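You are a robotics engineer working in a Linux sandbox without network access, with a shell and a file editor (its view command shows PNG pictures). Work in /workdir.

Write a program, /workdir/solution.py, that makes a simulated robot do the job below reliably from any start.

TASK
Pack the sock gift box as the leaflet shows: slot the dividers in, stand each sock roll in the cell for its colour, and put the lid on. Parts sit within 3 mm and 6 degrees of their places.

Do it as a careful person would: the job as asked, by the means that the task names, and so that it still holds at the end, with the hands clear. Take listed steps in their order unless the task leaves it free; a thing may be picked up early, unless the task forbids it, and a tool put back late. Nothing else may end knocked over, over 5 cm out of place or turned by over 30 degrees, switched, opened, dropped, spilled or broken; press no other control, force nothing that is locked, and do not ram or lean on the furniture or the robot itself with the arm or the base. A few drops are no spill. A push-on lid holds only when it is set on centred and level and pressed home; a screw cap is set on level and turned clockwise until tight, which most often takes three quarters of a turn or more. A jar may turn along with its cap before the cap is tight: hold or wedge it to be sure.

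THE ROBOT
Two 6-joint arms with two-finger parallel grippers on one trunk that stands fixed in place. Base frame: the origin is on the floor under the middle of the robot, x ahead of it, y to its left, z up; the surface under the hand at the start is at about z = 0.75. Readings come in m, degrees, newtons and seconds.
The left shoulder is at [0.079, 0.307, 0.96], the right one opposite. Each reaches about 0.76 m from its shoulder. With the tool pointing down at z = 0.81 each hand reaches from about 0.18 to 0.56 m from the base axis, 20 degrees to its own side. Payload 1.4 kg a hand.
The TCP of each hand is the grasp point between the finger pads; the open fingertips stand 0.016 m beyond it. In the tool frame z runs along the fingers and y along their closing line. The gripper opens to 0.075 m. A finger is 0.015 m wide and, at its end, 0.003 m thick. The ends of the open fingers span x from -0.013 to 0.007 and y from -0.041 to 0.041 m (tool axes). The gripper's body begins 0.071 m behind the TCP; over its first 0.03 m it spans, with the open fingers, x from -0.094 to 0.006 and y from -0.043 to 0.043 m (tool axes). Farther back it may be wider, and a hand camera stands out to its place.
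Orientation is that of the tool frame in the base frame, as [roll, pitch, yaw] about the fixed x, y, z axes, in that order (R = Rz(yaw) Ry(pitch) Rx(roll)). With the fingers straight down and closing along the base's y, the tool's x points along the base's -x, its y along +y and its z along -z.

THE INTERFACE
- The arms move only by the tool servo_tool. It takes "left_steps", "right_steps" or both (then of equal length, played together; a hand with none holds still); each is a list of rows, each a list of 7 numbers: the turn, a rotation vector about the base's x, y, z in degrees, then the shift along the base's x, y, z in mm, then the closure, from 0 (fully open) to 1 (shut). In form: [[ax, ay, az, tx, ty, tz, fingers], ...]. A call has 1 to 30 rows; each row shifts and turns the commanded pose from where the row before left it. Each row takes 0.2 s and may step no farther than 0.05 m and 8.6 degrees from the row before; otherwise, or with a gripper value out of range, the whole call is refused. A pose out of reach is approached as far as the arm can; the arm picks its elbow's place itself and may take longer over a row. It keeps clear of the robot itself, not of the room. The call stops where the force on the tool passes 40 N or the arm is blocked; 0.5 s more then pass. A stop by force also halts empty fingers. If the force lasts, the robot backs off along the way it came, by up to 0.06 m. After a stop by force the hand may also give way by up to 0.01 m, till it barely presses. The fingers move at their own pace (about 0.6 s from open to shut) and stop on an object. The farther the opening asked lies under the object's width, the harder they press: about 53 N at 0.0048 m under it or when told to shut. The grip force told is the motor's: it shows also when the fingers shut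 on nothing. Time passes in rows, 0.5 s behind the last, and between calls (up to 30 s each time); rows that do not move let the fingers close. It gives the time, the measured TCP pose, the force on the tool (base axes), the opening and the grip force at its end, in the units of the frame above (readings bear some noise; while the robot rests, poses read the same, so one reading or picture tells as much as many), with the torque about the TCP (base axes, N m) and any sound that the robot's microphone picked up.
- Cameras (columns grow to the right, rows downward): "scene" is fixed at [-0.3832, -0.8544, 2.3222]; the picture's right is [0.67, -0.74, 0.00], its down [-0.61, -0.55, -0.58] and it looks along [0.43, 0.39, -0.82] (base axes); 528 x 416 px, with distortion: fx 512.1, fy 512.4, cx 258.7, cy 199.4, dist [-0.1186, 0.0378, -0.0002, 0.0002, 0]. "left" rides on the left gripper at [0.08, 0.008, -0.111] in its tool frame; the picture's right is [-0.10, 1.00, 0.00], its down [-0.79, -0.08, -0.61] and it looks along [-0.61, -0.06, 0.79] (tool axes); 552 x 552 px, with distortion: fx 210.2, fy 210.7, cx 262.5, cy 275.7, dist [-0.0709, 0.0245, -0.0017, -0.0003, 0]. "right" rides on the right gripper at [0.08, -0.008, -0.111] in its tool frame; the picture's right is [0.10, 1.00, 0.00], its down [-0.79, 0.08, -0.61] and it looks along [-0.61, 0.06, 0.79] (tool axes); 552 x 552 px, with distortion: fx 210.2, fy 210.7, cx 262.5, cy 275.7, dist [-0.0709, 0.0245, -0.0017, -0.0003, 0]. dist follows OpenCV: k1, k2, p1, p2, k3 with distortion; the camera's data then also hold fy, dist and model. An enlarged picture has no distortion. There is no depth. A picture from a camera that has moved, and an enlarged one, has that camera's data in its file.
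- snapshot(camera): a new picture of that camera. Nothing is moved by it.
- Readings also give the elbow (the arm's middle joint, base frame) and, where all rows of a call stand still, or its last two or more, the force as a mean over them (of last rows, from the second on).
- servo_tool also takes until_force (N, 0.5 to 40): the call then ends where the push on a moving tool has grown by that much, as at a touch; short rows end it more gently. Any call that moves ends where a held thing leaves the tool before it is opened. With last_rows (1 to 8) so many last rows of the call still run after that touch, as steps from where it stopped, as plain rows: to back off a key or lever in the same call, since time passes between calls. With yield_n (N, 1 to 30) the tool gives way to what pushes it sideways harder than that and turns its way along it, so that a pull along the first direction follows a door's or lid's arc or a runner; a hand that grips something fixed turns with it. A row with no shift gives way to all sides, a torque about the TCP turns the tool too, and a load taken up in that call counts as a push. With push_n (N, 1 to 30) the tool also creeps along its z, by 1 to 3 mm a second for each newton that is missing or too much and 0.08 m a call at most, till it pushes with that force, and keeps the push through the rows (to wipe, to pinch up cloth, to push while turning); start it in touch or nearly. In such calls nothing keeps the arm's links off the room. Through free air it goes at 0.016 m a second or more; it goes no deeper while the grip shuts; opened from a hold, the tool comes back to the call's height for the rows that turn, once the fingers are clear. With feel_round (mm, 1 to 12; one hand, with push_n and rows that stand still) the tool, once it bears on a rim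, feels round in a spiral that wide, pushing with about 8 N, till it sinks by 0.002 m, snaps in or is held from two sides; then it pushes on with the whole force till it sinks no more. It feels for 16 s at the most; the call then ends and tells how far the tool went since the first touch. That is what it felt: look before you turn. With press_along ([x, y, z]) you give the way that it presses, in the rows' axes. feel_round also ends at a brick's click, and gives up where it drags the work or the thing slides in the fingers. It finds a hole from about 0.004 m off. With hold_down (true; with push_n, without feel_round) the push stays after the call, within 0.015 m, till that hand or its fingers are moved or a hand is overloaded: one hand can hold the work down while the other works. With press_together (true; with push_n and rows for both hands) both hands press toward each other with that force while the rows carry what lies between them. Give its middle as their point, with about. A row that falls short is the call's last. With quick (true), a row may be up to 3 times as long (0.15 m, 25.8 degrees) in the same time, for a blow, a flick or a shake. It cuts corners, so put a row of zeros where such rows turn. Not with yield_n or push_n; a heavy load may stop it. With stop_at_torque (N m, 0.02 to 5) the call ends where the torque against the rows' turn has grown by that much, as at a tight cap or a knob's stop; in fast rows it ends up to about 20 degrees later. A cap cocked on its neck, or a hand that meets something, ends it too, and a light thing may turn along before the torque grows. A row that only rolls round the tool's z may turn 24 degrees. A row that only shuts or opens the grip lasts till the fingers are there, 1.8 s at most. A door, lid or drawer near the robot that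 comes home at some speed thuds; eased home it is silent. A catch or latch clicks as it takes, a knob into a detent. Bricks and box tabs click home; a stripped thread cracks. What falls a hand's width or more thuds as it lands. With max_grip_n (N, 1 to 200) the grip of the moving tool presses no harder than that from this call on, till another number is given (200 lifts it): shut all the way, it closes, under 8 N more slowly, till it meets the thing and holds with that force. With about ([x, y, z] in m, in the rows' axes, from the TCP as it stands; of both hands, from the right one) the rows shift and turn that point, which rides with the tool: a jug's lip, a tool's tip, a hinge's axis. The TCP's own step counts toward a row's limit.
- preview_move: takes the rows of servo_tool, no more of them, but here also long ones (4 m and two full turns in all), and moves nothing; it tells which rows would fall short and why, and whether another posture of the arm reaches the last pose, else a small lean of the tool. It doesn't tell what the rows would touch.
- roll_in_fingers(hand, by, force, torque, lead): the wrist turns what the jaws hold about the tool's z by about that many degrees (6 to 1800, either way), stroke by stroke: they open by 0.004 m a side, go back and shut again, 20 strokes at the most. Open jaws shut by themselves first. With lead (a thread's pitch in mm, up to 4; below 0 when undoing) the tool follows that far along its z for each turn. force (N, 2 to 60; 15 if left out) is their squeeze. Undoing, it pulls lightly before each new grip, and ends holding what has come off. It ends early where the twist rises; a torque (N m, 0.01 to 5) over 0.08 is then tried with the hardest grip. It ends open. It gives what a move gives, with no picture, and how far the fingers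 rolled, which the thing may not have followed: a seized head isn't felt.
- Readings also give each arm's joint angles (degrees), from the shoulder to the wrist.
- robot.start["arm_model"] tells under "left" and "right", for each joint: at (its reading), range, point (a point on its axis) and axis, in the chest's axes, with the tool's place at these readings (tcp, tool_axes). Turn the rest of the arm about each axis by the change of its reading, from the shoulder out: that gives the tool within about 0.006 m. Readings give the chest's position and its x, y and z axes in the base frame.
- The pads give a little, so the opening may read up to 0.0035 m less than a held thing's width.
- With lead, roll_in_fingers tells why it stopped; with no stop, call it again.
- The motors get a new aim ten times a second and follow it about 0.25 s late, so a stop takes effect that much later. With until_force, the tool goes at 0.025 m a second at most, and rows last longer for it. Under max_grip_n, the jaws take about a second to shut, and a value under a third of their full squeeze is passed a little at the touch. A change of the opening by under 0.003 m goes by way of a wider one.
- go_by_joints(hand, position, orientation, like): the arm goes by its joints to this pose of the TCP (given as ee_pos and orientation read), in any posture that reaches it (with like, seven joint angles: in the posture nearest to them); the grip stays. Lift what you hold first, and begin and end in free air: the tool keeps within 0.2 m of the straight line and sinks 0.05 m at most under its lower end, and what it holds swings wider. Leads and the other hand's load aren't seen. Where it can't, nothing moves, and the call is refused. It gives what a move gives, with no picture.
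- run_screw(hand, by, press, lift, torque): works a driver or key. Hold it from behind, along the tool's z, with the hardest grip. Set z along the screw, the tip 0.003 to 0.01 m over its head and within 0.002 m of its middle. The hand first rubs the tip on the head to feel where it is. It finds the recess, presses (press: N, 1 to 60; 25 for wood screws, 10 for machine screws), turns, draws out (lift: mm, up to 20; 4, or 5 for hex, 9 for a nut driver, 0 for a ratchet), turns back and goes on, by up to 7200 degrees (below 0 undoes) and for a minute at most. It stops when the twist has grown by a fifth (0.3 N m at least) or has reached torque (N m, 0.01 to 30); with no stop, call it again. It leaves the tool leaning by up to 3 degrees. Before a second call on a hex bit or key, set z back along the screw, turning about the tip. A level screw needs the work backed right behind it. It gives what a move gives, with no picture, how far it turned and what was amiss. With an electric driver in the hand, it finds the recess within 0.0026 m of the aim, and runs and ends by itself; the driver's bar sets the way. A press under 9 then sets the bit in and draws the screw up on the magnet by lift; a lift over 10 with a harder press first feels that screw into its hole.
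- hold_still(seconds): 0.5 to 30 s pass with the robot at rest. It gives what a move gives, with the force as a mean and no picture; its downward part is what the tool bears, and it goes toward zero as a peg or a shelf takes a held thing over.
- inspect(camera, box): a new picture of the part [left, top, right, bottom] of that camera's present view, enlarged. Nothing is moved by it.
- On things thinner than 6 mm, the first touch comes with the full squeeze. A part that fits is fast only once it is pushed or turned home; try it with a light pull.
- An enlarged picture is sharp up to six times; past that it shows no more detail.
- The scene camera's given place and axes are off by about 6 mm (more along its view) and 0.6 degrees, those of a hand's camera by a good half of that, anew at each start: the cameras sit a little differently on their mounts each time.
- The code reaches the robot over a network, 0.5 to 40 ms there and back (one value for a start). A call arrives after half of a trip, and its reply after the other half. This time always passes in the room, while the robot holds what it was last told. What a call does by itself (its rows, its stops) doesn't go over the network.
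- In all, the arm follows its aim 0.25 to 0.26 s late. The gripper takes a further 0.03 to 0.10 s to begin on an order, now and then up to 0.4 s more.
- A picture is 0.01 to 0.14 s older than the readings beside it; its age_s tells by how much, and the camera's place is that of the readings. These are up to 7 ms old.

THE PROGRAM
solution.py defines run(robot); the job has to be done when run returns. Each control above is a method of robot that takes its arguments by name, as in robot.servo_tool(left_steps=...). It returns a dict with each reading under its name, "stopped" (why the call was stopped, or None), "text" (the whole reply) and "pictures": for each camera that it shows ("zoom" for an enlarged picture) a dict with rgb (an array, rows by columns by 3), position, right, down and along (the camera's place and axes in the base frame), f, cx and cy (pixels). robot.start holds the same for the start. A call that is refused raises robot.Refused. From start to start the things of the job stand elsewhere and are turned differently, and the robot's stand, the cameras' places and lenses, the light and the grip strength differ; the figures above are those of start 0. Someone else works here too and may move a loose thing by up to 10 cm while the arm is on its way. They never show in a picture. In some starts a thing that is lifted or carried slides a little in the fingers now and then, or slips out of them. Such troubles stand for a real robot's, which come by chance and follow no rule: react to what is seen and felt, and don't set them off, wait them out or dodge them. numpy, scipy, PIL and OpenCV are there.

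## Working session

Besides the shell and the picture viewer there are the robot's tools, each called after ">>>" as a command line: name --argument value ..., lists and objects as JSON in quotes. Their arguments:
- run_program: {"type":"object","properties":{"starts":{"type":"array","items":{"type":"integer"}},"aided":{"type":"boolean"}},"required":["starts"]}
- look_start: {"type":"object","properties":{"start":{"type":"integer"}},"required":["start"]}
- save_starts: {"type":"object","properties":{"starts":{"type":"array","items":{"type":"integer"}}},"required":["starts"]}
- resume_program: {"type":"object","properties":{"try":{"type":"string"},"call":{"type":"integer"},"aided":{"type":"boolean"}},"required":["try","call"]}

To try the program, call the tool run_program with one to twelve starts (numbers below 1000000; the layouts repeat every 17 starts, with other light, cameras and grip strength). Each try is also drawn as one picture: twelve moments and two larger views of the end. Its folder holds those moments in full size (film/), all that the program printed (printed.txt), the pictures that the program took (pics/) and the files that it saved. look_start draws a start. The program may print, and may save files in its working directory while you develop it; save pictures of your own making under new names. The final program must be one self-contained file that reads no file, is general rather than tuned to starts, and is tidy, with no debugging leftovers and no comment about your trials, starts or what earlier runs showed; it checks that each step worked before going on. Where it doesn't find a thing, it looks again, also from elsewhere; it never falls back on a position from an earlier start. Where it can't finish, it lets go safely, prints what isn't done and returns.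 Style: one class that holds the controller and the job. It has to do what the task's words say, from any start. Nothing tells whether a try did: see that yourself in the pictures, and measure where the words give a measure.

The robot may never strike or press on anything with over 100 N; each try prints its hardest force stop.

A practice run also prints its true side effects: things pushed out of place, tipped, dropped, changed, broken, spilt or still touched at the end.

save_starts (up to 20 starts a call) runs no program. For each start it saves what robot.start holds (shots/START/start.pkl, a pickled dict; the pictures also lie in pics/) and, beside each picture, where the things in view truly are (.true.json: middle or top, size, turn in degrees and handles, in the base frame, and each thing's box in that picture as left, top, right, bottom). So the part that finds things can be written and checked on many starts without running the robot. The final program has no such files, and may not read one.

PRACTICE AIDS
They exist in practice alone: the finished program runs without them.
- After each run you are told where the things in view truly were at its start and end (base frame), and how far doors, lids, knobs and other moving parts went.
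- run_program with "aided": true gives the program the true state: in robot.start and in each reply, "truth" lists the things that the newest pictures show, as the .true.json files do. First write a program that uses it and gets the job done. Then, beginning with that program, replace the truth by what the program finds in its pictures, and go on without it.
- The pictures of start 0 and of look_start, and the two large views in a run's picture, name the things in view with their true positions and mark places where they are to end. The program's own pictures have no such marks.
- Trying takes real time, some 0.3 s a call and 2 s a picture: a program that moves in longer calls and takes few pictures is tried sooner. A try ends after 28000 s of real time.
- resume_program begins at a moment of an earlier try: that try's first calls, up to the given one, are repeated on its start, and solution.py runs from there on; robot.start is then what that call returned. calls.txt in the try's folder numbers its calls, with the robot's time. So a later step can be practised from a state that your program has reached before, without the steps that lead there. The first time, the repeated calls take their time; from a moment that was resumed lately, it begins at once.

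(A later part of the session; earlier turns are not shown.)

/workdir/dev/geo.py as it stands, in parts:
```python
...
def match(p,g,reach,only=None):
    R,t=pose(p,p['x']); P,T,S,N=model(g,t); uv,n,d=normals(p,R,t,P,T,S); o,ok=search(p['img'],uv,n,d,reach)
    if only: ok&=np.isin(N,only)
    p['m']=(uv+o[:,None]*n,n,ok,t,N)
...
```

>>> run_program --starts '[0,5,8,13]' --aided true

```text
start 0: the program ran to its end; ended at 121 s after 99 calls; force stops 0; side effects: none; picture: runs/007_start0/film.png
truly, at the start (base frame, m): gift box middle [0.39, -0.2, 0.771], turned -90.0 degrees; long divider middle [0.44, -0.515, 0.772], turned -90.0 degrees; long divider middle [0.48, -0.515, 0.772], turned -90.0 degrees; short divider middle [0.32, -0.515, 0.772], turned -90.0 degrees; short divider middle [0.36, -0.515, 0.772], turned -90.0 degrees; short divider middle [0.4, -0.515, 0.772], turned -90.0 degrees; pink sock roll middle [0.421, 0.015, 0.78], turned -78.0 degrees; yellow sock roll middle [0.368, 0.284, 0.776], turned -113.0 degrees; green sock roll middle [0.462, 0.163, 0.78], turned -4.0 degrees; red sock roll middle [0.288, 0.322, 0.776], turned 135.0 degrees; blue sock roll middle [0.341, 0.144, 0.78], turned -80.0 degrees; grey sock roll middle [0.326, 0.067, 0.78], turned -171.0 degrees; grey sock roll middle [0.28, 0.005, 0.776], turned -35.0 degrees; blue sock roll middle [0.636, -0.021, 0.776], turned 119.0 degrees; red sock roll middle [0.451, 0.346, 0.776], turned -157.0 degrees; green sock roll middle [0.407, 0.082, 0.78], turned -105.0 degrees
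truly, at the end (base frame, m): gift box middle [0.391, -0.202, 0.771], turned -90.0 degrees; long divider middle [0.416, -0.202, 0.772], turned 90.0 degrees; long divider middle [0.366, -0.202, 0.794], turned 90.0 degrees; short divider middle [0.32, -0.515, 0.772], turned -90.0 degrees; short divider middle [0.36, -0.515, 0.772], turned -90.0 degrees; short divider middle [0.4, -0.515, 0.772], turned -90.0 degrees; pink sock roll middle [0.421, 0.015, 0.78], turned -78.0 degrees; yellow sock roll middle [0.368, 0.284, 0.776], turned -113.0 degrees; green sock roll middle [0.462, 0.163, 0.78], turned -4.0 degrees; red sock roll middle [0.288, 0.322, 0.776], turned 135.0 degrees; blue sock roll middle [0.341, 0.144, 0.78], turned -80.0 degrees; grey sock roll middle [0.326, 0.067, 0.78], turned -171.0 degrees; grey sock roll middle [0.28, 0.005, 0.776], turned -35.0 degrees; blue sock roll middle [0.636, -0.021, 0.776], turned 119.0 degrees; red sock roll middle [0.451, 0.346, 0.776], turned -157.0 degrees; green sock roll middle [0.407, 0.082, 0.78], turned -105.0 degrees
File "/workdir/dev/wrap.py", line 47, in f
    return getattr(core.GiftBoxPacker,name)(s,*a,**k)
           ~~~~~~~~~~~~~~~~~~~~~~~~~~~~~~~~^^^^^^^^^^
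  File "/workdir/dev/core.py", line 764, in slot_divider
    raise RuntimeError("a divider would not go in")
RuntimeError: a divider would not go in

start 5: the program ran to its end; ended at 214 s after 200 calls; force stops 0; side effects: none; picture: runs/007_start5/film.png
truly, at the start (base frame, m): gift box middle [0.39, 0.0, 0.771], turned -90.0 degrees; long divider middle [0.44, -0.315, 0.772], turned -90.0 degrees; long divider middle [0.48, -0.315, 0.772], turned -90.0 degrees; short divider middle [0.32, -0.315, 0.772], turned -90.0 degrees; short divider middle [0.36, -0.315, 0.772], turned -90.0 degrees; short divider middle [0.4, -0.315, 0.772], turned -90.0 degrees; pink sock roll middle [0.578, 0.19, 0.776], turned -35.0 degrees; yellow sock roll middle [0.271, 0.289, 0.776], turned -25.0 degrees; green sock roll middle [0.41, 0.536, 0.776], turned -90.0 degrees; red sock roll middle [0.29, 0.486, 0.776], turned -90.0 degrees; blue sock roll middle [0.4, 0.349, 0.78], turned 58.0 degrees; grey sock roll middle [0.471, 0.213, 0.78], turned 95.0 degrees; grey sock roll middle [0.319, 0.15, 0.776], turned 83.0 degrees; blue sock roll middle [0.471, 0.417, 0.78], turned 169.0 degrees; red sock roll middle [0.485, 0.49, 0.776], turned -71.0 degrees; green sock roll middle [0.327, 0.387, 0.78], turned 10.0 degrees
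truly, at the end (base frame, m): gift box middle [0.413, 0.023, 0.771], turned -91.0 degrees; long divider middle [0.419, 0.045, 0.777], turned -90.0 degrees; long divider middle [0.377, 0.03, 0.775], turned -90.0 degrees; short divider middle [0.399, -0.006, 0.779], turned 177.0 degrees; short divider middle [0.416, 0.075, 0.803], turned 179.0 degrees; short divider middle [0.412, -0.028, 0.796], turned -1.0 degrees; pink sock roll middle [0.578, 0.19, 0.776], turned -35.0 degrees; yellow sock roll middle [0.271, 0.289, 0.776], turned -25.0 degrees; green sock roll middle [0.41, 0.536, 0.776], turned -90.0 degrees; red sock roll middle [0.29, 0.486, 0.776], turned -90.0 degrees; blue sock roll middle [0.4, 0.349, 0.78], turned 58.0 degrees; grey sock roll middle [0.471, 0.213, 0.78], turned 95.0 degrees; grey sock roll middle [0.324, 0.157, 0.776], turned 99.0 degrees; blue sock roll middle [0.471, 0.417, 0.78], turned 169.0 degrees; red sock roll middle [0.485, 0.49, 0.776], turned -71.0 degrees; green sock roll middle [0.327, 0.387, 0.78], turned 10.0 degrees

start 8: the program ran to its end; ended at 210 s after 185 calls; force stops 0; side effects: sock roll4 on the floor; sock roll9 on the floor; picture: runs/007_start8/film.png
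truly, at the start (base frame, m): gift box middle [0.44, -0.15, 0.771], turned -90.0 degrees; long divider middle [0.49, -0.465, 0.772], turned -90.0 degrees; long divider middle [0.53, -0.465, 0.772], turned -90.0 degrees; short divider middle [0.37, -0.465, 0.772], turned -90.0 degrees; short divider middle [0.41, -0.465, 0.772], turned -90.0 degrees; short divider middle [0.45, -0.465, 0.772], turned -90.0 degrees; pink sock roll middle [0.45, 0.063, 0.78], turned -90.0 degrees; yellow sock roll middle [0.379, 0.131, 0.78], turned -53.0 degrees; green sock roll middle [0.521, 0.199, 0.78], turned -16.0 degrees; red sock roll middle [0.379, 0.267, 0.78], turned 21.0 degrees; blue sock roll middle [0.519, 0.356, 0.776], turned 92.0 degrees; grey sock roll middle [0.701, 0.01, 0.776], turned 2.0 degrees; grey sock roll middle [0.379, 0.063, 0.78], turned 132.0 degrees; blue sock roll middle [0.521, 0.267, 0.78], turned 169.0 degrees; red sock roll middle [0.449, 0.177, 0.78], turned -104.0 degrees; green sock roll middle [0.448, 0.4, 0.776], turned 178.0 degrees
truly, at the end (base frame, m): gift box middle [0.387, 0.11, 0.771], turned -95.0 degrees; long divider middle [0.412, 0.108, 0.772], turned 85.0 degrees; long divider middle [0.362, 0.112, 0.772], turned 85.0 degrees; short divider middle [0.387, 0.111, 0.795], turned -4.0 degrees; short divider middle [0.398, 0.084, 0.792], turned -5.0 degrees; short divider middle [0.449, -0.465, 0.772], turned -90.0 degrees; pink sock roll middle [0.428, 0.254, 0.78], turned -95.0 degrees; yellow sock roll middle [0.364, 0.328, 0.78], turned -58.0 degrees; green sock roll middle [0.512, 0.382, 0.78], turned -22.0 degrees; red sock roll middle [0.376, 0.463, 0.78], turned 16.0 degrees; blue sock roll middle [0.519, 0.58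, 0.026], turned 96.0 degrees; grey sock roll middle [0.701, 0.01, 0.776], turned 2.0 degrees; grey sock roll middle [0.358, 0.26, 0.78], turned 127.0 degrees; blue sock roll middle [0.518, 0.45, 0.78], turned 163.0 degrees; red sock roll middle [0.438, 0.367, 0.78], turned -109.0 degrees; green sock roll middle [0.451, 0.539, 0.021], turned 180.0 degrees
File "/workdir/dev/wrap.py", line 47, in f
    return getattr(core.GiftBoxPacker,name)(s,*a,**k)
           ~~~~~~~~~~~~~~~~~~~~~~~~~~~~~~~~^^^^^^^^^^
  File "/workdir/dev/core.py", line 764, in slot_divider
    raise RuntimeError("a divider would not go in")
RuntimeError: a divider would not go in

start 13: the program ran to its end; ended at 104 s after 58 calls; force stops 0; side effects: none; picture: runs/007_start13/film.png
truly, at the start (base frame, m): gift box middle [0.49, -0.15, 0.771], turned -90.0 degrees; long divider middle [0.54, -0.465, 0.772], turned -90.0 degrees; long divider middle [0.58, -0.465, 0.772], turned -90.0 degrees; short divider middle [0.42, -0.465, 0.772], turned -90.0 degrees; short divider middle [0.46, -0.465, 0.772], turned -90.0 degrees; short divider middle [0.5, -0.465, 0.772], turned -90.0 degrees; pink sock roll middle [0.5, 0.063, 0.78], turned -90.0 degrees; yellow sock roll middle [0.429, 0.131, 0.78], turned -53.0 degrees; green sock roll middle [0.571, 0.199, 0.78], turned -16.0 degrees; red sock roll middle [0.497, 0.251, 0.78], turned -108.0 degrees; blue sock roll middle [0.379, 0.366, 0.776], turned -115.0 degrees; grey sock roll middle [0.571, 0.063, 0.78], turned 95.0 degrees; grey sock roll middle [0.429, 0.063, 0.78], turned 132.0 degrees; blue sock roll middle [0.571, 0.267, 0.78], turned 169.0 degrees; red sock roll middle [0.429, 0.199, 0.78], turned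 -154.0 degrees; green sock roll middle [0.741, 0.009, 0.776], turned 110.0 degrees
truly, at the end (base frame, m): gift box middle [0.491, -0.151, 0.771], turned -90.0 degrees; long divider middle [0.538, -0.379, 0.798], turned 1.0 degrees; long divider middle [0.581, -0.465, 0.772], turned -90.0 degrees; short divider middle [0.42, -0.465, 0.772], turned -90.0 degrees; short divider middle [0.46, -0.465, 0.772], turned -90.0 degrees; short divider middle [0.5, -0.465, 0.772], turned -90.0 degrees; pink sock roll middle [0.5, 0.063, 0.78], turned -90.0 degrees; yellow sock roll middle [0.429, 0.131, 0.78], turned -53.0 degrees; green sock roll middle [0.571, 0.199, 0.78], turned -16.0 degrees; red sock roll middle [0.497, 0.251, 0.78], turned -108.0 degrees; blue sock roll middle [0.379, 0.366, 0.776], turned -115.0 degrees; grey sock roll middle [0.571, 0.063, 0.78], turned 95.0 degrees; grey sock roll middle [0.429, 0.063, 0.78], turned 132.0 degrees; blue sock roll middle [0.571, 0.267, 0.78], turned 169.0 degrees; red sock roll middle [0.429, 0.199, 0.78], turned -154.0 degrees; green sock roll middle [0.741, 0.009, 0.776], turned 110.0 degrees
File "/workdir/dev/wrap.py", line 47, in f
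    return getattr(core.GiftBoxPacker,name)(s,*a,**k)
           ~~~~~~~~~~~~~~~~~~~~~~~~~~~~~~~~^^^^^^^^^^
  File "/workdir/dev/core.py", line 764, in slot_divider
    raise RuntimeError("a divider would not go in")
RuntimeError: a divider would not go in
```

```bash
cd /workdir; tail -qn1 runs/007_*/log.txt; grep -n -v "look\|    box" runs/007_start8/log.txt | cut -d: -f2- | cut -c1-190 | sed 's/ op / /; s/ F \[/ F[/; s/  */ /g' | sed -n '12,62p'; grep -h "STOP\|TEXT" runs/007_*/log.txt | sed 's/.*g [0-9.]* //' | cut -c1-260 | sort | uniq -c | sort -rn | head -8
```

```text
END 99 calls 120.6 s; real 182
END 58 calls 104.0 s; real 161
END 200 calls 214.1 s; real 307
END 185 calls 210.3 s; real 315
#12 >> slot_divider 209.0 1 25.5
#12 >> find_dividers 209.0
 #13 t17.3 r n17 d [ -47.5 -232.5 50. ] at [ 393.5 -381.1 917.5] F[1.1, -0.2, -0.1] 0.0 g 45.4
#14 plan 9.25 170.0 -89.68 90.0
#14 >> take_divider right 209.0 .
 #15 t26.1 r n25 d [ 94.3 -102.7 -100.9] at [ 487.4 -483.6 820.9] F[0.9, -0.6, 0.0] 30.0 g 0.0
 #17 t27.1 r n2 d [ 2.1 1.9 -5.4] at [ 489. -483. 814.6] F[-3.5, 1.9, 0.3] 30.0 g 0.2
 #18 t28.1 r n2 d [-0.3 0.5 -1.9] at [ 488.6 -483.1 812.9] F[1.8, -0.7, -0.7] 30.0 g 0.0
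 #20 t29.3 r n3 d [ 0.6 1. -28.1] at [ 488.8 -482.5 785.4] F[-1.1, -0.6, 0.6] 30.0 g 0.1
 #21 t30.2 r n2 d [ 0.4 0.9 -1. ] at [ 489.5 -482.1 784.5] F[-0.5, -0.2, 0.4] 30.0 g 0.0
 #22 t31.2 r n2 d [-0.2 0.6 -0.3] at [ 489.6 -481. 782.5] F[-3.2, 0.1, -0.1] 30.0 g 0.0
 #23 t32.1 r n2 d [-0.3 -0.3 1.3] at [ 488.9 -481.6 783.1] F[2.7, -1.2, -0.3] 30.0 g 0.0
 #24 t34.5 r n5 d [0. 0. 0.] at [ 489.4 -480.5 782.7] F[-1.0, 0.2, 0.2] 2.4 g 36.2
 #24 TRUE long [490, -465, 772] y-90 t1
 #25 t35.6 r n3 d [ 0.1 -0. 20. ] at [ 487.4 -479.6 796.7] F[0.5, -0.1, -0.6] 2.4 g 36.4
 #25 TRUE long [488, -464, 786] y-90 t0
#25 >> insert_divider right 209.0 . .
 #27 t42.2 r n30 d [-12.2 275.2 46. ] at [ 476.6 -206.9 846. ] F[2.0, 1.2, -1.0] 2.4 g 36.3
 #27 TRUE long [467, -221, 836] y55 t3
 #28 t44.6 r n9 d [-11.5 69.9 -13.6] at [ 465.7 -136.6 837.4] F[0.5, -0.8, 0.0] 2.4 g 36.5
 #28 TRUE long [466, -155, 826] y90 t1
#29 align [-2.7 0.1 53.9 -0.9 0.2 -0.2] 0.47
 #30 t45.6 r n2 d [ 0.8 0.7 -9.3] at [ 465.8 -136.3 826.5] F[-0.6, -0.2, -0.4] 2.4 g 36.8
 #30 TRUE long [465, -153, 816] y90 t1
 #31 t46.6 r n2 d [ 0.2 1.9 -0.8] at [ 465.5 -134.9 824.9] F[-0.8, -1.1, -0.2] 2.4 g 36.4
 #31 TRUE long [466, -153, 814] y90 t1
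 #32 t47.5 r n2 d [0.5 0.8 0.5] at [ 466.1 -134.1 826.1] F[-1.3, -0.7, -0.5] 2.4 g 36.4
 #32 TRUE long [466, -152, 815] y90 t1
#33 align [-0.3 -0.3 42.2 -0.2 -0.1 0.1] 0.41
 #34 t49.2 r n5 d [ -0.2 0.1 -13.6] at [ 466.6 -133.4 818.8] F[0.4, 0.3, 1.6] 2.4 g 36.0
 #34 TRUE long [466, -151, 808] y90 t1
#35 down 28.0 [ 0.8 -0.3 35.4 -0.2 0.1 0.1]
 #36 t51.1 r n6 d [ 0.5 -0.5 -16.5] at [ 466.5 -133.4 798.2] F[0.6, -0.5, -0.5] 2.4 g 36.7
 #36 TRUE long [466, -151, 787] y90 t0
#37 down 12 [ 1.3 -0.1 14.3 -0. 0.2 0.1]
 #38 t52.7 r n5 d [ 0. -0.6 -12.4] at [ 466.8 -133.4 786. ] F[-0.4, 0.8, -0.3] 2.4 g 36.4
 #38 TRUE long [466, -150, 775] y90 t0
#39 down -1 [ 1.5 -0.2 2.1 -0.2 0.2 0.1]
 #40 t53.8 r n1 d [0. 0. 0.] at [ 466.3 -133.1 784.6] F[-0.7, 0.0, 0.2] 12.3 g 0.1
 #40 TRUE long [466, -150, 772] y90 t0
 #41 t55.3 r n5 d [ 0. 1.8 41.9] at [ 465.1 -132.4 820.4] F[0.3, -0.2, 0.0] 12.3 g 0.0
#41 >> slot_divider 209.0 1 -25.5
#41 plan 9.23 170.0 -89.72 90.0
#41 >> take_divider right 209.0 .
 #42 t61.9 r n30 d [ 26.2 -288.9 18.7] at [ 491.8 -419.1 845.5] F[-3.9, 0.9, -0.5] 30.3 g 0.1
 #43 t64.2 r n9 d [ -7.4 -80.4 -25.7] at [ 486. -499.6 821.8] F[1.0, 0.7, 0.3] 30.3 g 0.1
#44 plan 9.12 170.0 -89.57 90.0
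#44 >> take_divider right 209.0 .
 #45 t65.7 r n4 d [39.4 15.5 -0.1] at [ 523.2 -486.7 821.1] F[0.1, 0.4, 0.6] 30.3 g 0.0
 #47 t66.7 r n2 d [ 4.3 3.7 -5.1] at [ 526.3 -482.3 815.5] F[-1.6, 0.4, 0.1] 30.3 g 0.1
 #48 t67.7 r n2 d [ 2.7 1.5 -2.6] at [ 529. -480.3 811.8] F[-2.7, 0.7, 0.2] 30.3 g 0.0
      2 TEXT heard: thud
      1 TEXT right hand out of reach, approached as far as the arm can: row 2 (row 2: the arm can't take that pose from this posture; short by 0.005 m and 0.0 degrees)
      1 TEXT right hand out of reach, approached as far as the arm can: row 1 (row 1: the arm can't take that pose from this posture; short by 0.005 m and 0.0 degrees)
```

```bash
cd /workdir; cat > dev/lg <<'E'
#!/usr/bin/env python3
# lg RUN [from to] [-v]: compact log (notes only; -v: moves and truth too)
import sys,re,glob
a=[x for x in sys.argv[1:] if x[0]!='-']; v='-v' in sys.argv; t='-t' in sys.argv
D=(glob.glob(f'/workdir/runs/{a[0]}') or glob.glob(f'/workdir/runs/{a[0]}*'))[0]; lo,hi=(int(a[1]),int(a[2])) if len(a)>1 else (0,1e9); n=0
for l in open(D+'/log.txt'):
    m=re.match(r'\s*#(\d+)',l)
    if m: n=int(m[1])
    if not lo<=n<=hi or ' look ' in l: continue
    if l[0]==' ' and m and not(v or 'STOP' in l or 'TEXT' in l or (t and 'TRUE' in l)): continue
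    if l.startswith('    box') and not v and 'NONE' not in l: continue
    l=re.sub(r' doubt.*','',l)
    print(re.sub(r'\s+',' ',l).replace('[ ','[').replace(' ]',']').replace(', ',',')[:230])
E
chmod +x dev/lg; dev/lg 007_start8 70 135 -t | cut -c1-110 | head -60; echo; dev/lg 007_start13 | head -24 | cut -c1-150
```

```text
#70 down -1 [0.5 0. 2.5 0.2 -0.1 0.1] 
 #71 TRUE long [417,-151,772] y90 t0 
#72 >> slot_divider 158.0 0 0.0 
#72 plan 9.39 170.0 -90.11 -0.0 
#72 >> take_divider right 158.0 . 
 #81 TRUE short [370,-465,772] y-90 t1 
 #82 TRUE short [367,-463,787] y-90 t1 
#82 >> insert_divider right 158.0 . . 
 #84 TRUE short [443,-155,826] y-1 t1 
#85 align [1.6 -4.1 53.9 0.3 -0.1 -0.6] 4.89 
 #86 TRUE short [440,-153,815] y0 t2 
 #87 TRUE short [439,-152,813] y0 t1 
 #88 TRUE short [442,-150,813] y0 t1 
#90 align [0.6 0.3 41.5 0.1 -0.1 0.2] 0.49 
 #91 TRUE long [417,-150,772] y90 t0; short [444,-149,807] y0 t2 
#92 down 28.0 [2.6 1.1 35.3 0.1 -0.6 0.3] 
#94 down 12 [2.6 1.1 34.8 0. -0.8 0.3] 
 #95 TRUE long [468,-150,772] y90 t0; short [444,-149,805] y0 t3 
#96 down -1 [2.3 1.3 33. 0.1 -1.1 0.4] 
 #97 TRUE short [444,-150,795] y0 t11 
#98 >> slot_divider 158.0 0 51.0 
#98 plan 9.34 170.0 -90.01 -0.0 
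#98 >> take_divider right 158.0 . 
 #106 TRUE short [409,-465,772] y-90 t1; short [449,-465,772] y-90 t0 
 #107 TRUE short [407,-464,787] y-90 t0 
#107 >> insert_divider right 158.0 . . 
 #109 TRUE gift box [433,-104,771] y-87 t0; long [458,-102,772] y93 t0; long [408,-106,772] y93 t1; short [434
 box NONE 
#111 align [9.2 -53.1 58.8 -0.3 -0.9 -4.1] 58.75 
 #112 TRUE gift box [424,-83,771] y-90 t0; long [449,-83,773] y90 t1; long [398,-84,775] y90 t2; short [425,-8
 #113 TRUE gift box [424,-80,771] y-90 t0; long [450,-79,772] y90 t0; long [399,-81,772] y90 t1; short [426,-7
 #114 TRUE long [399,-80,772] y90 t1; short [426,-79,795] y2 t11; short [439,-81,817] y1 t3 
 box NONE 
#117 align [10.3 -51.4 46.4 -1.2 -0.7 2.1] 54.23 
 #118 TRUE gift box [417,-48,771] y-90 t0; long [442,-47,772] y90 t0; long [392,-47,772] y90 t1; short [418,-4
 #120 TRUE short [418,-46,795] y1 t11; short [431,-49,817] y0 t1 
 #122 TRUE gift box [417,-47,771] y-90 t0 
 box NONE 
#123 align [9.8 -51.5 46.2 0. 0.3 1.1] 52.93 
 #124 TRUE gift box [410,-12,771] y-91 t0; long [435,-12,772] y89 t0; long [384,-11,772] y89 t1; short [410,-1
 #125 TRUE long [435,-11,772] y89 t0; short [410,-10,795] y-1 t11; short [423,-14,816] y-1 t0 
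 #126 TRUE short [423,-13,817] y-1 t1 
 #127 TRUE short [423,-13,816] y-1 t1 
 box NONE 
#129 align [9.4 -51.6 46.1 0.1 0.2 1.1] 53.07 
 #130 TRUE gift box [403,20,771] y-92 t0; long [428,20,772] y88 t0; long [377,22,772] y88 t1; short [403,22,79
 #131 TRUE grey [365,170,780] y130 t0 
 #132 TRUE red [440,281,780] y-106 t0 
 #133 TRUE gift box [403,21,771] y-92 t0; green [513,300,780] y-19 t0 
 box NONE 
 #135 TRUE yellow [368,238,780] y-55 t0 
#135 align [8.9 -51.4 45.7 -0.3 -0. 1.2] 52.97 

#0 >> find_box 
#3 >> calibrate right 
#4 >> calibrate_mount right 
#12 >> slot_divider 209.0 1 25.5 
#12 >> find_dividers 209.0 
#14 plan 9.11 170.0 -90.29 90.0 
#14 >> take_divider right 209.0 . 
#25 >> insert_divider right 209.0 . . 
#29 align [-1. 0.5 54.4 -0.5 -0.2 -0.5] 1.41 
#32 align [0.2 -0.5 42.4 0.1 0. -0.1] 0.74 
#34 down 28.0 [1.6 -1.6 36.6 -0.7 0.5 0.2] 
#36 down 12 [1.8 -1.2 35.8 -0.9 0.7 0.3] 
#38 down -1 [3.4 -1.1 20.3 -1.2 0.7 0.7] 
#40 >> slot_divider 209.0 1 -25.5 
#40 >> find_dividers 209.0 
#44 plan 7.3 140.0 -89.95 90.0 
#44 >> take_divider right 209.0 . 
#46 >> find_dividers 209.0 
#50 plan 7.28 140.0 -89.98 90.0 
#50 >> take_divider right 209.0 . 
#52 >> find_dividers 209.0 
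#56 plan 7.28 140.0 -89.94 90.0 
#56 >> take_divider right 209.0 . 
Traceback (most recent call last): 
```

```bash
cd /workdir; ls dev dev/src runs; wc -l dev/src/*; cat dev/src/0_head.py dev/src/1_models.py
```

```text
dev:
__pycache__
a.png
b.png
base.py
build.sh
core.py
geo.pkl
geo.py
kin.py
lg
m_left0.png
m_left1.png
m_right0.png
m_right1.png
m_scene0.png
m_scene1.png
mont.py
reach.py
src
summ.py
tools.py
wrap.py

dev/src:
0_head.py
1_models.py
2_picture.py
3_motion.py
4_sight.py
5_div.py
9_run.py

runs:
002_start1
003_start8
004_start8
005_start0
005_start13
005_start14
005_start3
005_start5
005_start7
006_start8
007_start0
007_start13
007_start5
007_start8
  143 dev/src/0_head.py
   87 dev/src/1_models.py
  135 dev/src/2_picture.py
  117 dev/src/3_motion.py
  169 dev/src/4_sight.py
  114 dev/src/5_div.py
   17 dev/src/9_run.py
  782 total
"""Pack the sock gift box: five dividers, twelve sock rolls, the lid.

The arms' readings are several millimetres and degrees off, so every grasp and
every placement is steered by the hand cameras: edge models of the parts are
fitted to enlarged pictures, and the hand is corrected until the part is where
it belongs. Lengths are in mm, angles in degrees, poses are 4 x 4 matrices.
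"""
from functools import partial
from itertools import product
from types import SimpleNamespace as Record

import cv2
import numpy as np
from scipy.ndimage import map_coordinates, maximum_filter
from scipy.spatial.transform import Rotation

TABLE = 750.0
JAW = 75.0                      # widest opening
FINGERTIP = 16.0                # reach of the fingers beyond the TCP
PLATFORM = (162.0, 437.0, 858.0)  # front, side and top of the robot's own plate
JOINT_LOW = np.array([-148, -88, 14, -88, -88, -118])
JOINT_HIGH = np.array([148, 118, 175, 88, 88, 118])

# The kit. A part's frame is at the middle of its foot, z up. The box and the
# lid have x along their short side; a divider has x along its length.
PITCH = 51.0
FLOOR, SHOULDER, RIM = 5.0, 24.5, 42.0
BOX_INNER, BOX_RIM, BOX_OUTER = (76.5, 102.0), (82.3, 107.8), (86.5, 112.0)
LONG, SHORT, DIVIDER_HEIGHT = 209.0, 158.0, 36.0
ROLL_RADIUS, ROLL_HEIGHT = 21.0, 52.0

# The leaflet: rows from the far side to the near one, cells from left to right.
PATTERN = (("pink", "yellow", "green", "red"),
           ("blue", "grey", "grey", "blue"),
           ("red", "green", "yellow", "pink"))


# ---------------------------------------------------------------- geometry

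def frame(at=(0, 0, 0), turn=(0, 0, 0)):
    """The pose with this position and this rotation vector."""
    pose = np.eye(4)
    pose[:3, :3] = cv2.Rodrigues(np.radians(np.asarray(turn, float)))[0]
    pose[:3, 3] = at
    return pose


def upright(at, heading=0.0):
    return frame(at, (0, 0, heading))


def hand_frame(at, heading, tilt):
    """Jaws level, fingers leaning by `tilt` from straight down toward `heading`."""
    return upright(at, heading) @ frame(turn=(0, 180 - tilt, 0))


def inverse(pose):
    back = np.eye(4)
    back[:3, :3] = pose[:3, :3].T
    back[:3, 3] = -pose[:3, :3].T @ pose[:3, 3]
    return back


def carry(pose, points):
    """Points given in a frame, expressed in that frame's parent."""
    return np.asarray(points, float) @ pose[:3, :3].T + pose[:3, 3]


def difference(start, end):
    """Shift and rotation vector, in the parent's axes, from one pose to another."""
    turn = Rotation.from_matrix(end[:3, :3] @ start[:3, :3].T).as_rotvec(degrees=True)
    return np.r_[end[:3, 3] - start[:3, 3], turn]


def moved(pose, change):
    """The pose after a shift and a turn about its own origin, in the parent's axes."""
    result = frame(pose[:3, 3] + change[:3], change[3:])
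    result[:3, :3] = result[:3, :3] @ pose[:3, :3]
    return result


def raised(pose, height):
    return frame((0, 0, height)) @ pose


def offset(reference, pose):
    """Shift and rotation vector of a pose in the axes of a reference pose."""
    return difference(np.eye(4), inverse(reference) @ pose)


def heading_of(pose):
    return float(np.degrees(np.arctan2(-pose[0, 1], pose[1, 1])))


def lean_of(pose):
    return float(np.degrees(np.arccos(np.clip(pose[2, 2], -1, 1))))


def length(vector):
    return np.linalg.norm(vector, axis=-1)


def block(half, low, high):
    """The corners of an upright block."""
    return np.array(list(product((-half[0], half[0]), (-half[1], half[1]), (low, high))), float)


# -------------------------------------------------------------- kinematics

def arm_base(side):
    return np.array([60.0, 300.0 if side == "left" else -300.0, 960.0])


def bearing(side, at):
    """The direction in which a point lies from an arm's base."""
    return float(np.degrees(np.arctan2(at[1] - arm_base(side)[1], at[0] - arm_base(side)[0])))


def tool_pose(side, joints):
    swing, shoulder, elbow, pitch, yaw, roll = joints
    return (upright(arm_base(side), swing) @ frame((20, 0, 0), (0, shoulder, 0))
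            @ frame((0, 0, 264), (0, elbow - 90, 0)) @ frame((245, 0, 60), (0, pitch, 0))
            @ upright((74, 0, 0), yaw) @ frame(turn=(roll, 0, 0))
            @ frame((166, 0, -44), (0, 90, 0)))


def joint_angles(side, pose):
    """Inverse of tool_pose. Out of reach, the elbow's angle comes out under its limit."""
    wrist = carry(pose, (-44, 0, -166)) - arm_base(side)
    swing = np.arctan2(wrist[1], wrist[0])
    axes = upright((0, 0, 0), -np.degrees(swing))[:3, :3] @ pose[:3, :3]
    dip = np.arctan2(-axes[2, 2], axes[0, 2])
    out = np.hypot(wrist[0], wrist[1]) - 20 - 74 * np.cos(dip)
    up = wrist[2] + 74 * np.sin(dip)
    upper, fore, crank = 264.0, np.hypot(245, 60), np.arctan2(60, 245)
    cosine = (out ** 2 + up ** 2 - upper ** 2 - fore ** 2) / (2 * upper * fore)
    bend = np.arccos(max(cosine, -1)) if cosine <= 1 else -np.arccosh(cosine)
    shoulder = np.arctan2(out, up) - np.arctan2(fore * np.sin(bend), upper + fore * np.cos(bend))
    elbow = bend + crank
    return np.degrees([swing, shoulder, elbow, dip + np.pi / 2 - shoulder - elbow,
                       np.arcsin(np.clip(axes[1, 2], -1, 1)), np.arctan2(axes[1, 0], axes[1, 1])])


# ------------------------------------------------------------- edge models
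# A model gives, for an eye at a place in the part's frame, one row per edge
# point: the point, the edge's direction, and the side that is the brighter.

def edge(start, end, bright, count):
    points = np.linspace(start, end, count)
    along = np.subtract(end, start) / length(np.subtract(end, start))
    return np.hstack([points, np.tile(np.r_[along, bright], (count, 1))])


def on_wall(axis, sign, out, along, up):
    """A vector given from one of a rectangle's four sides."""
    return (sign * out, along, up) if axis == 0 else (along, sign * out, up)


def grid_lines(count):
    return (np.arange(count) - (count - 1) / 2) * PITCH


def finger_edges(_eye, opening):
    rows = []
    for s in (-1, 1):
        y = s * opening / 2
        rows += [edge((7, y + s * 2.9, 12), (7, y + s * 6.1, -6), (0, s, 0), 10),
                 edge((7, y + s * 7.8, -14), (7, y + s * 21.5, -32), (0, s, 0), 10),
                 edge((-5, y - s * 0.45, 12), (-30, y + s * 0.85, -12), (0, -s, 0), 10),
                 edge((7, y + s * 0.8, 14), (7, y + s * 1.6, 14), (1, 0, 1), 3)]
    return np.vstack(rows)


def box_outline(eye):
    """Where the box's white ends: at the rim, or at the blue base on sides facing the eye."""
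    rows = []
    for axis, sign in product((0, 1), (-1, 1)):
        at = partial(on_wall, axis, sign)
        out, half = BOX_RIM[axis], BOX_RIM[1 - axis] - 4
        z = SHOULDER if sign * eye[axis] > out else RIM
        rows.append(edge(at(out, -half, z), at(out, half, z), at(-1, 0, 0), 28))
    return np.vstack(rows)


def box_edges(eye, dividers=()):
    """Outline, rim, liner and grooves, and the tops of the dividers that are in."""
    rows = [box_outline(eye)]
    for axis, sign in product((0, 1), (-1, 1)):
        at = partial(on_wall, axis, sign)
        out, half, inner = BOX_RIM[axis], BOX_RIM[1 - axis] - 4, BOX_INNER[axis]
        slant = (sign * eye[axis] - out) / max(eye[2] - RIM, 1)
        if slant > 0.15:
            rows.append(edge(at(out, -half, RIM), at(out, half, RIM), at(-1, 0, 0), 20))
        elif slant < -0.15:
            rows += [edge(at(inner, m - 18, RIM), at(inner, m + 18, RIM), at(1, 0, 0), 4)
                     for m in grid_lines(4 - axis)]
            for m, s in product(grid_lines(3 - axis), (-1, 1)):
                if (axis, m) not in dividers:
                    rows.append(edge(at(inner, m + s * 1.9, 30), at(inner, m + s * 1.9, 37),
                                     at(0, s, 0), 2))
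    for axis, place in dividers:
        top = FLOOR + DIVIDER_HEIGHT
        s = 1 if eye[1 - axis] > place else -1
        at = partial(on_wall, 1 - axis, 1)
        rows += [edge(at(place + s * 1.5, m - 16, top), at(place + s * 1.5, m + 16, top),
                      at(-s, 0, 0), 4) for m in grid_lines(3 + axis)]
    return np.vstack(rows)


def divider_edges(_eye, size):
    """The bright top face of a divider; a long one's is broken by three slots."""
    cuts = [m + s * 3.9 for m in grid_lines(3) for s in (-1, 1)] if size == LONG else []
    ends = [1.5 - size / 2, *cuts, size / 2 - 1.5]
    rows = []
    for a, b in zip(ends[::2], ends[1::2]):
        rows += [edge((a + 3, s * 1.5, DIVIDER_HEIGHT), (b - 3, s * 1.5, DIVIDER_HEIGHT),
                      (0, -s, 0), int((b - a) / 6)) for s in (-1, 1)]
        rows += [edge((x, -0.3, DIVIDER_HEIGHT), (x, 0.3, DIVIDER_HEIGHT), (s, 0, 0), 3)
                 for x, s in ((a, 1), (b, -1))]
    return np.vstack(rows)


def divider_template(eye, size):
    """The top face, and edges of the wrong sign that count against a longer bright line."""
    beyond = [edge((e * (size / 2 + 2), s * 1.5, DIVIDER_HEIGHT),
                   (e * (size / 2 + 22), s * 1.5, DIVIDER_HEIGHT), (0, s, 0), 7)
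              for e, s in product((-1, 1), (-1, 1))]
    return np.vstack([divider_edges(eye, size), *beyond])
```

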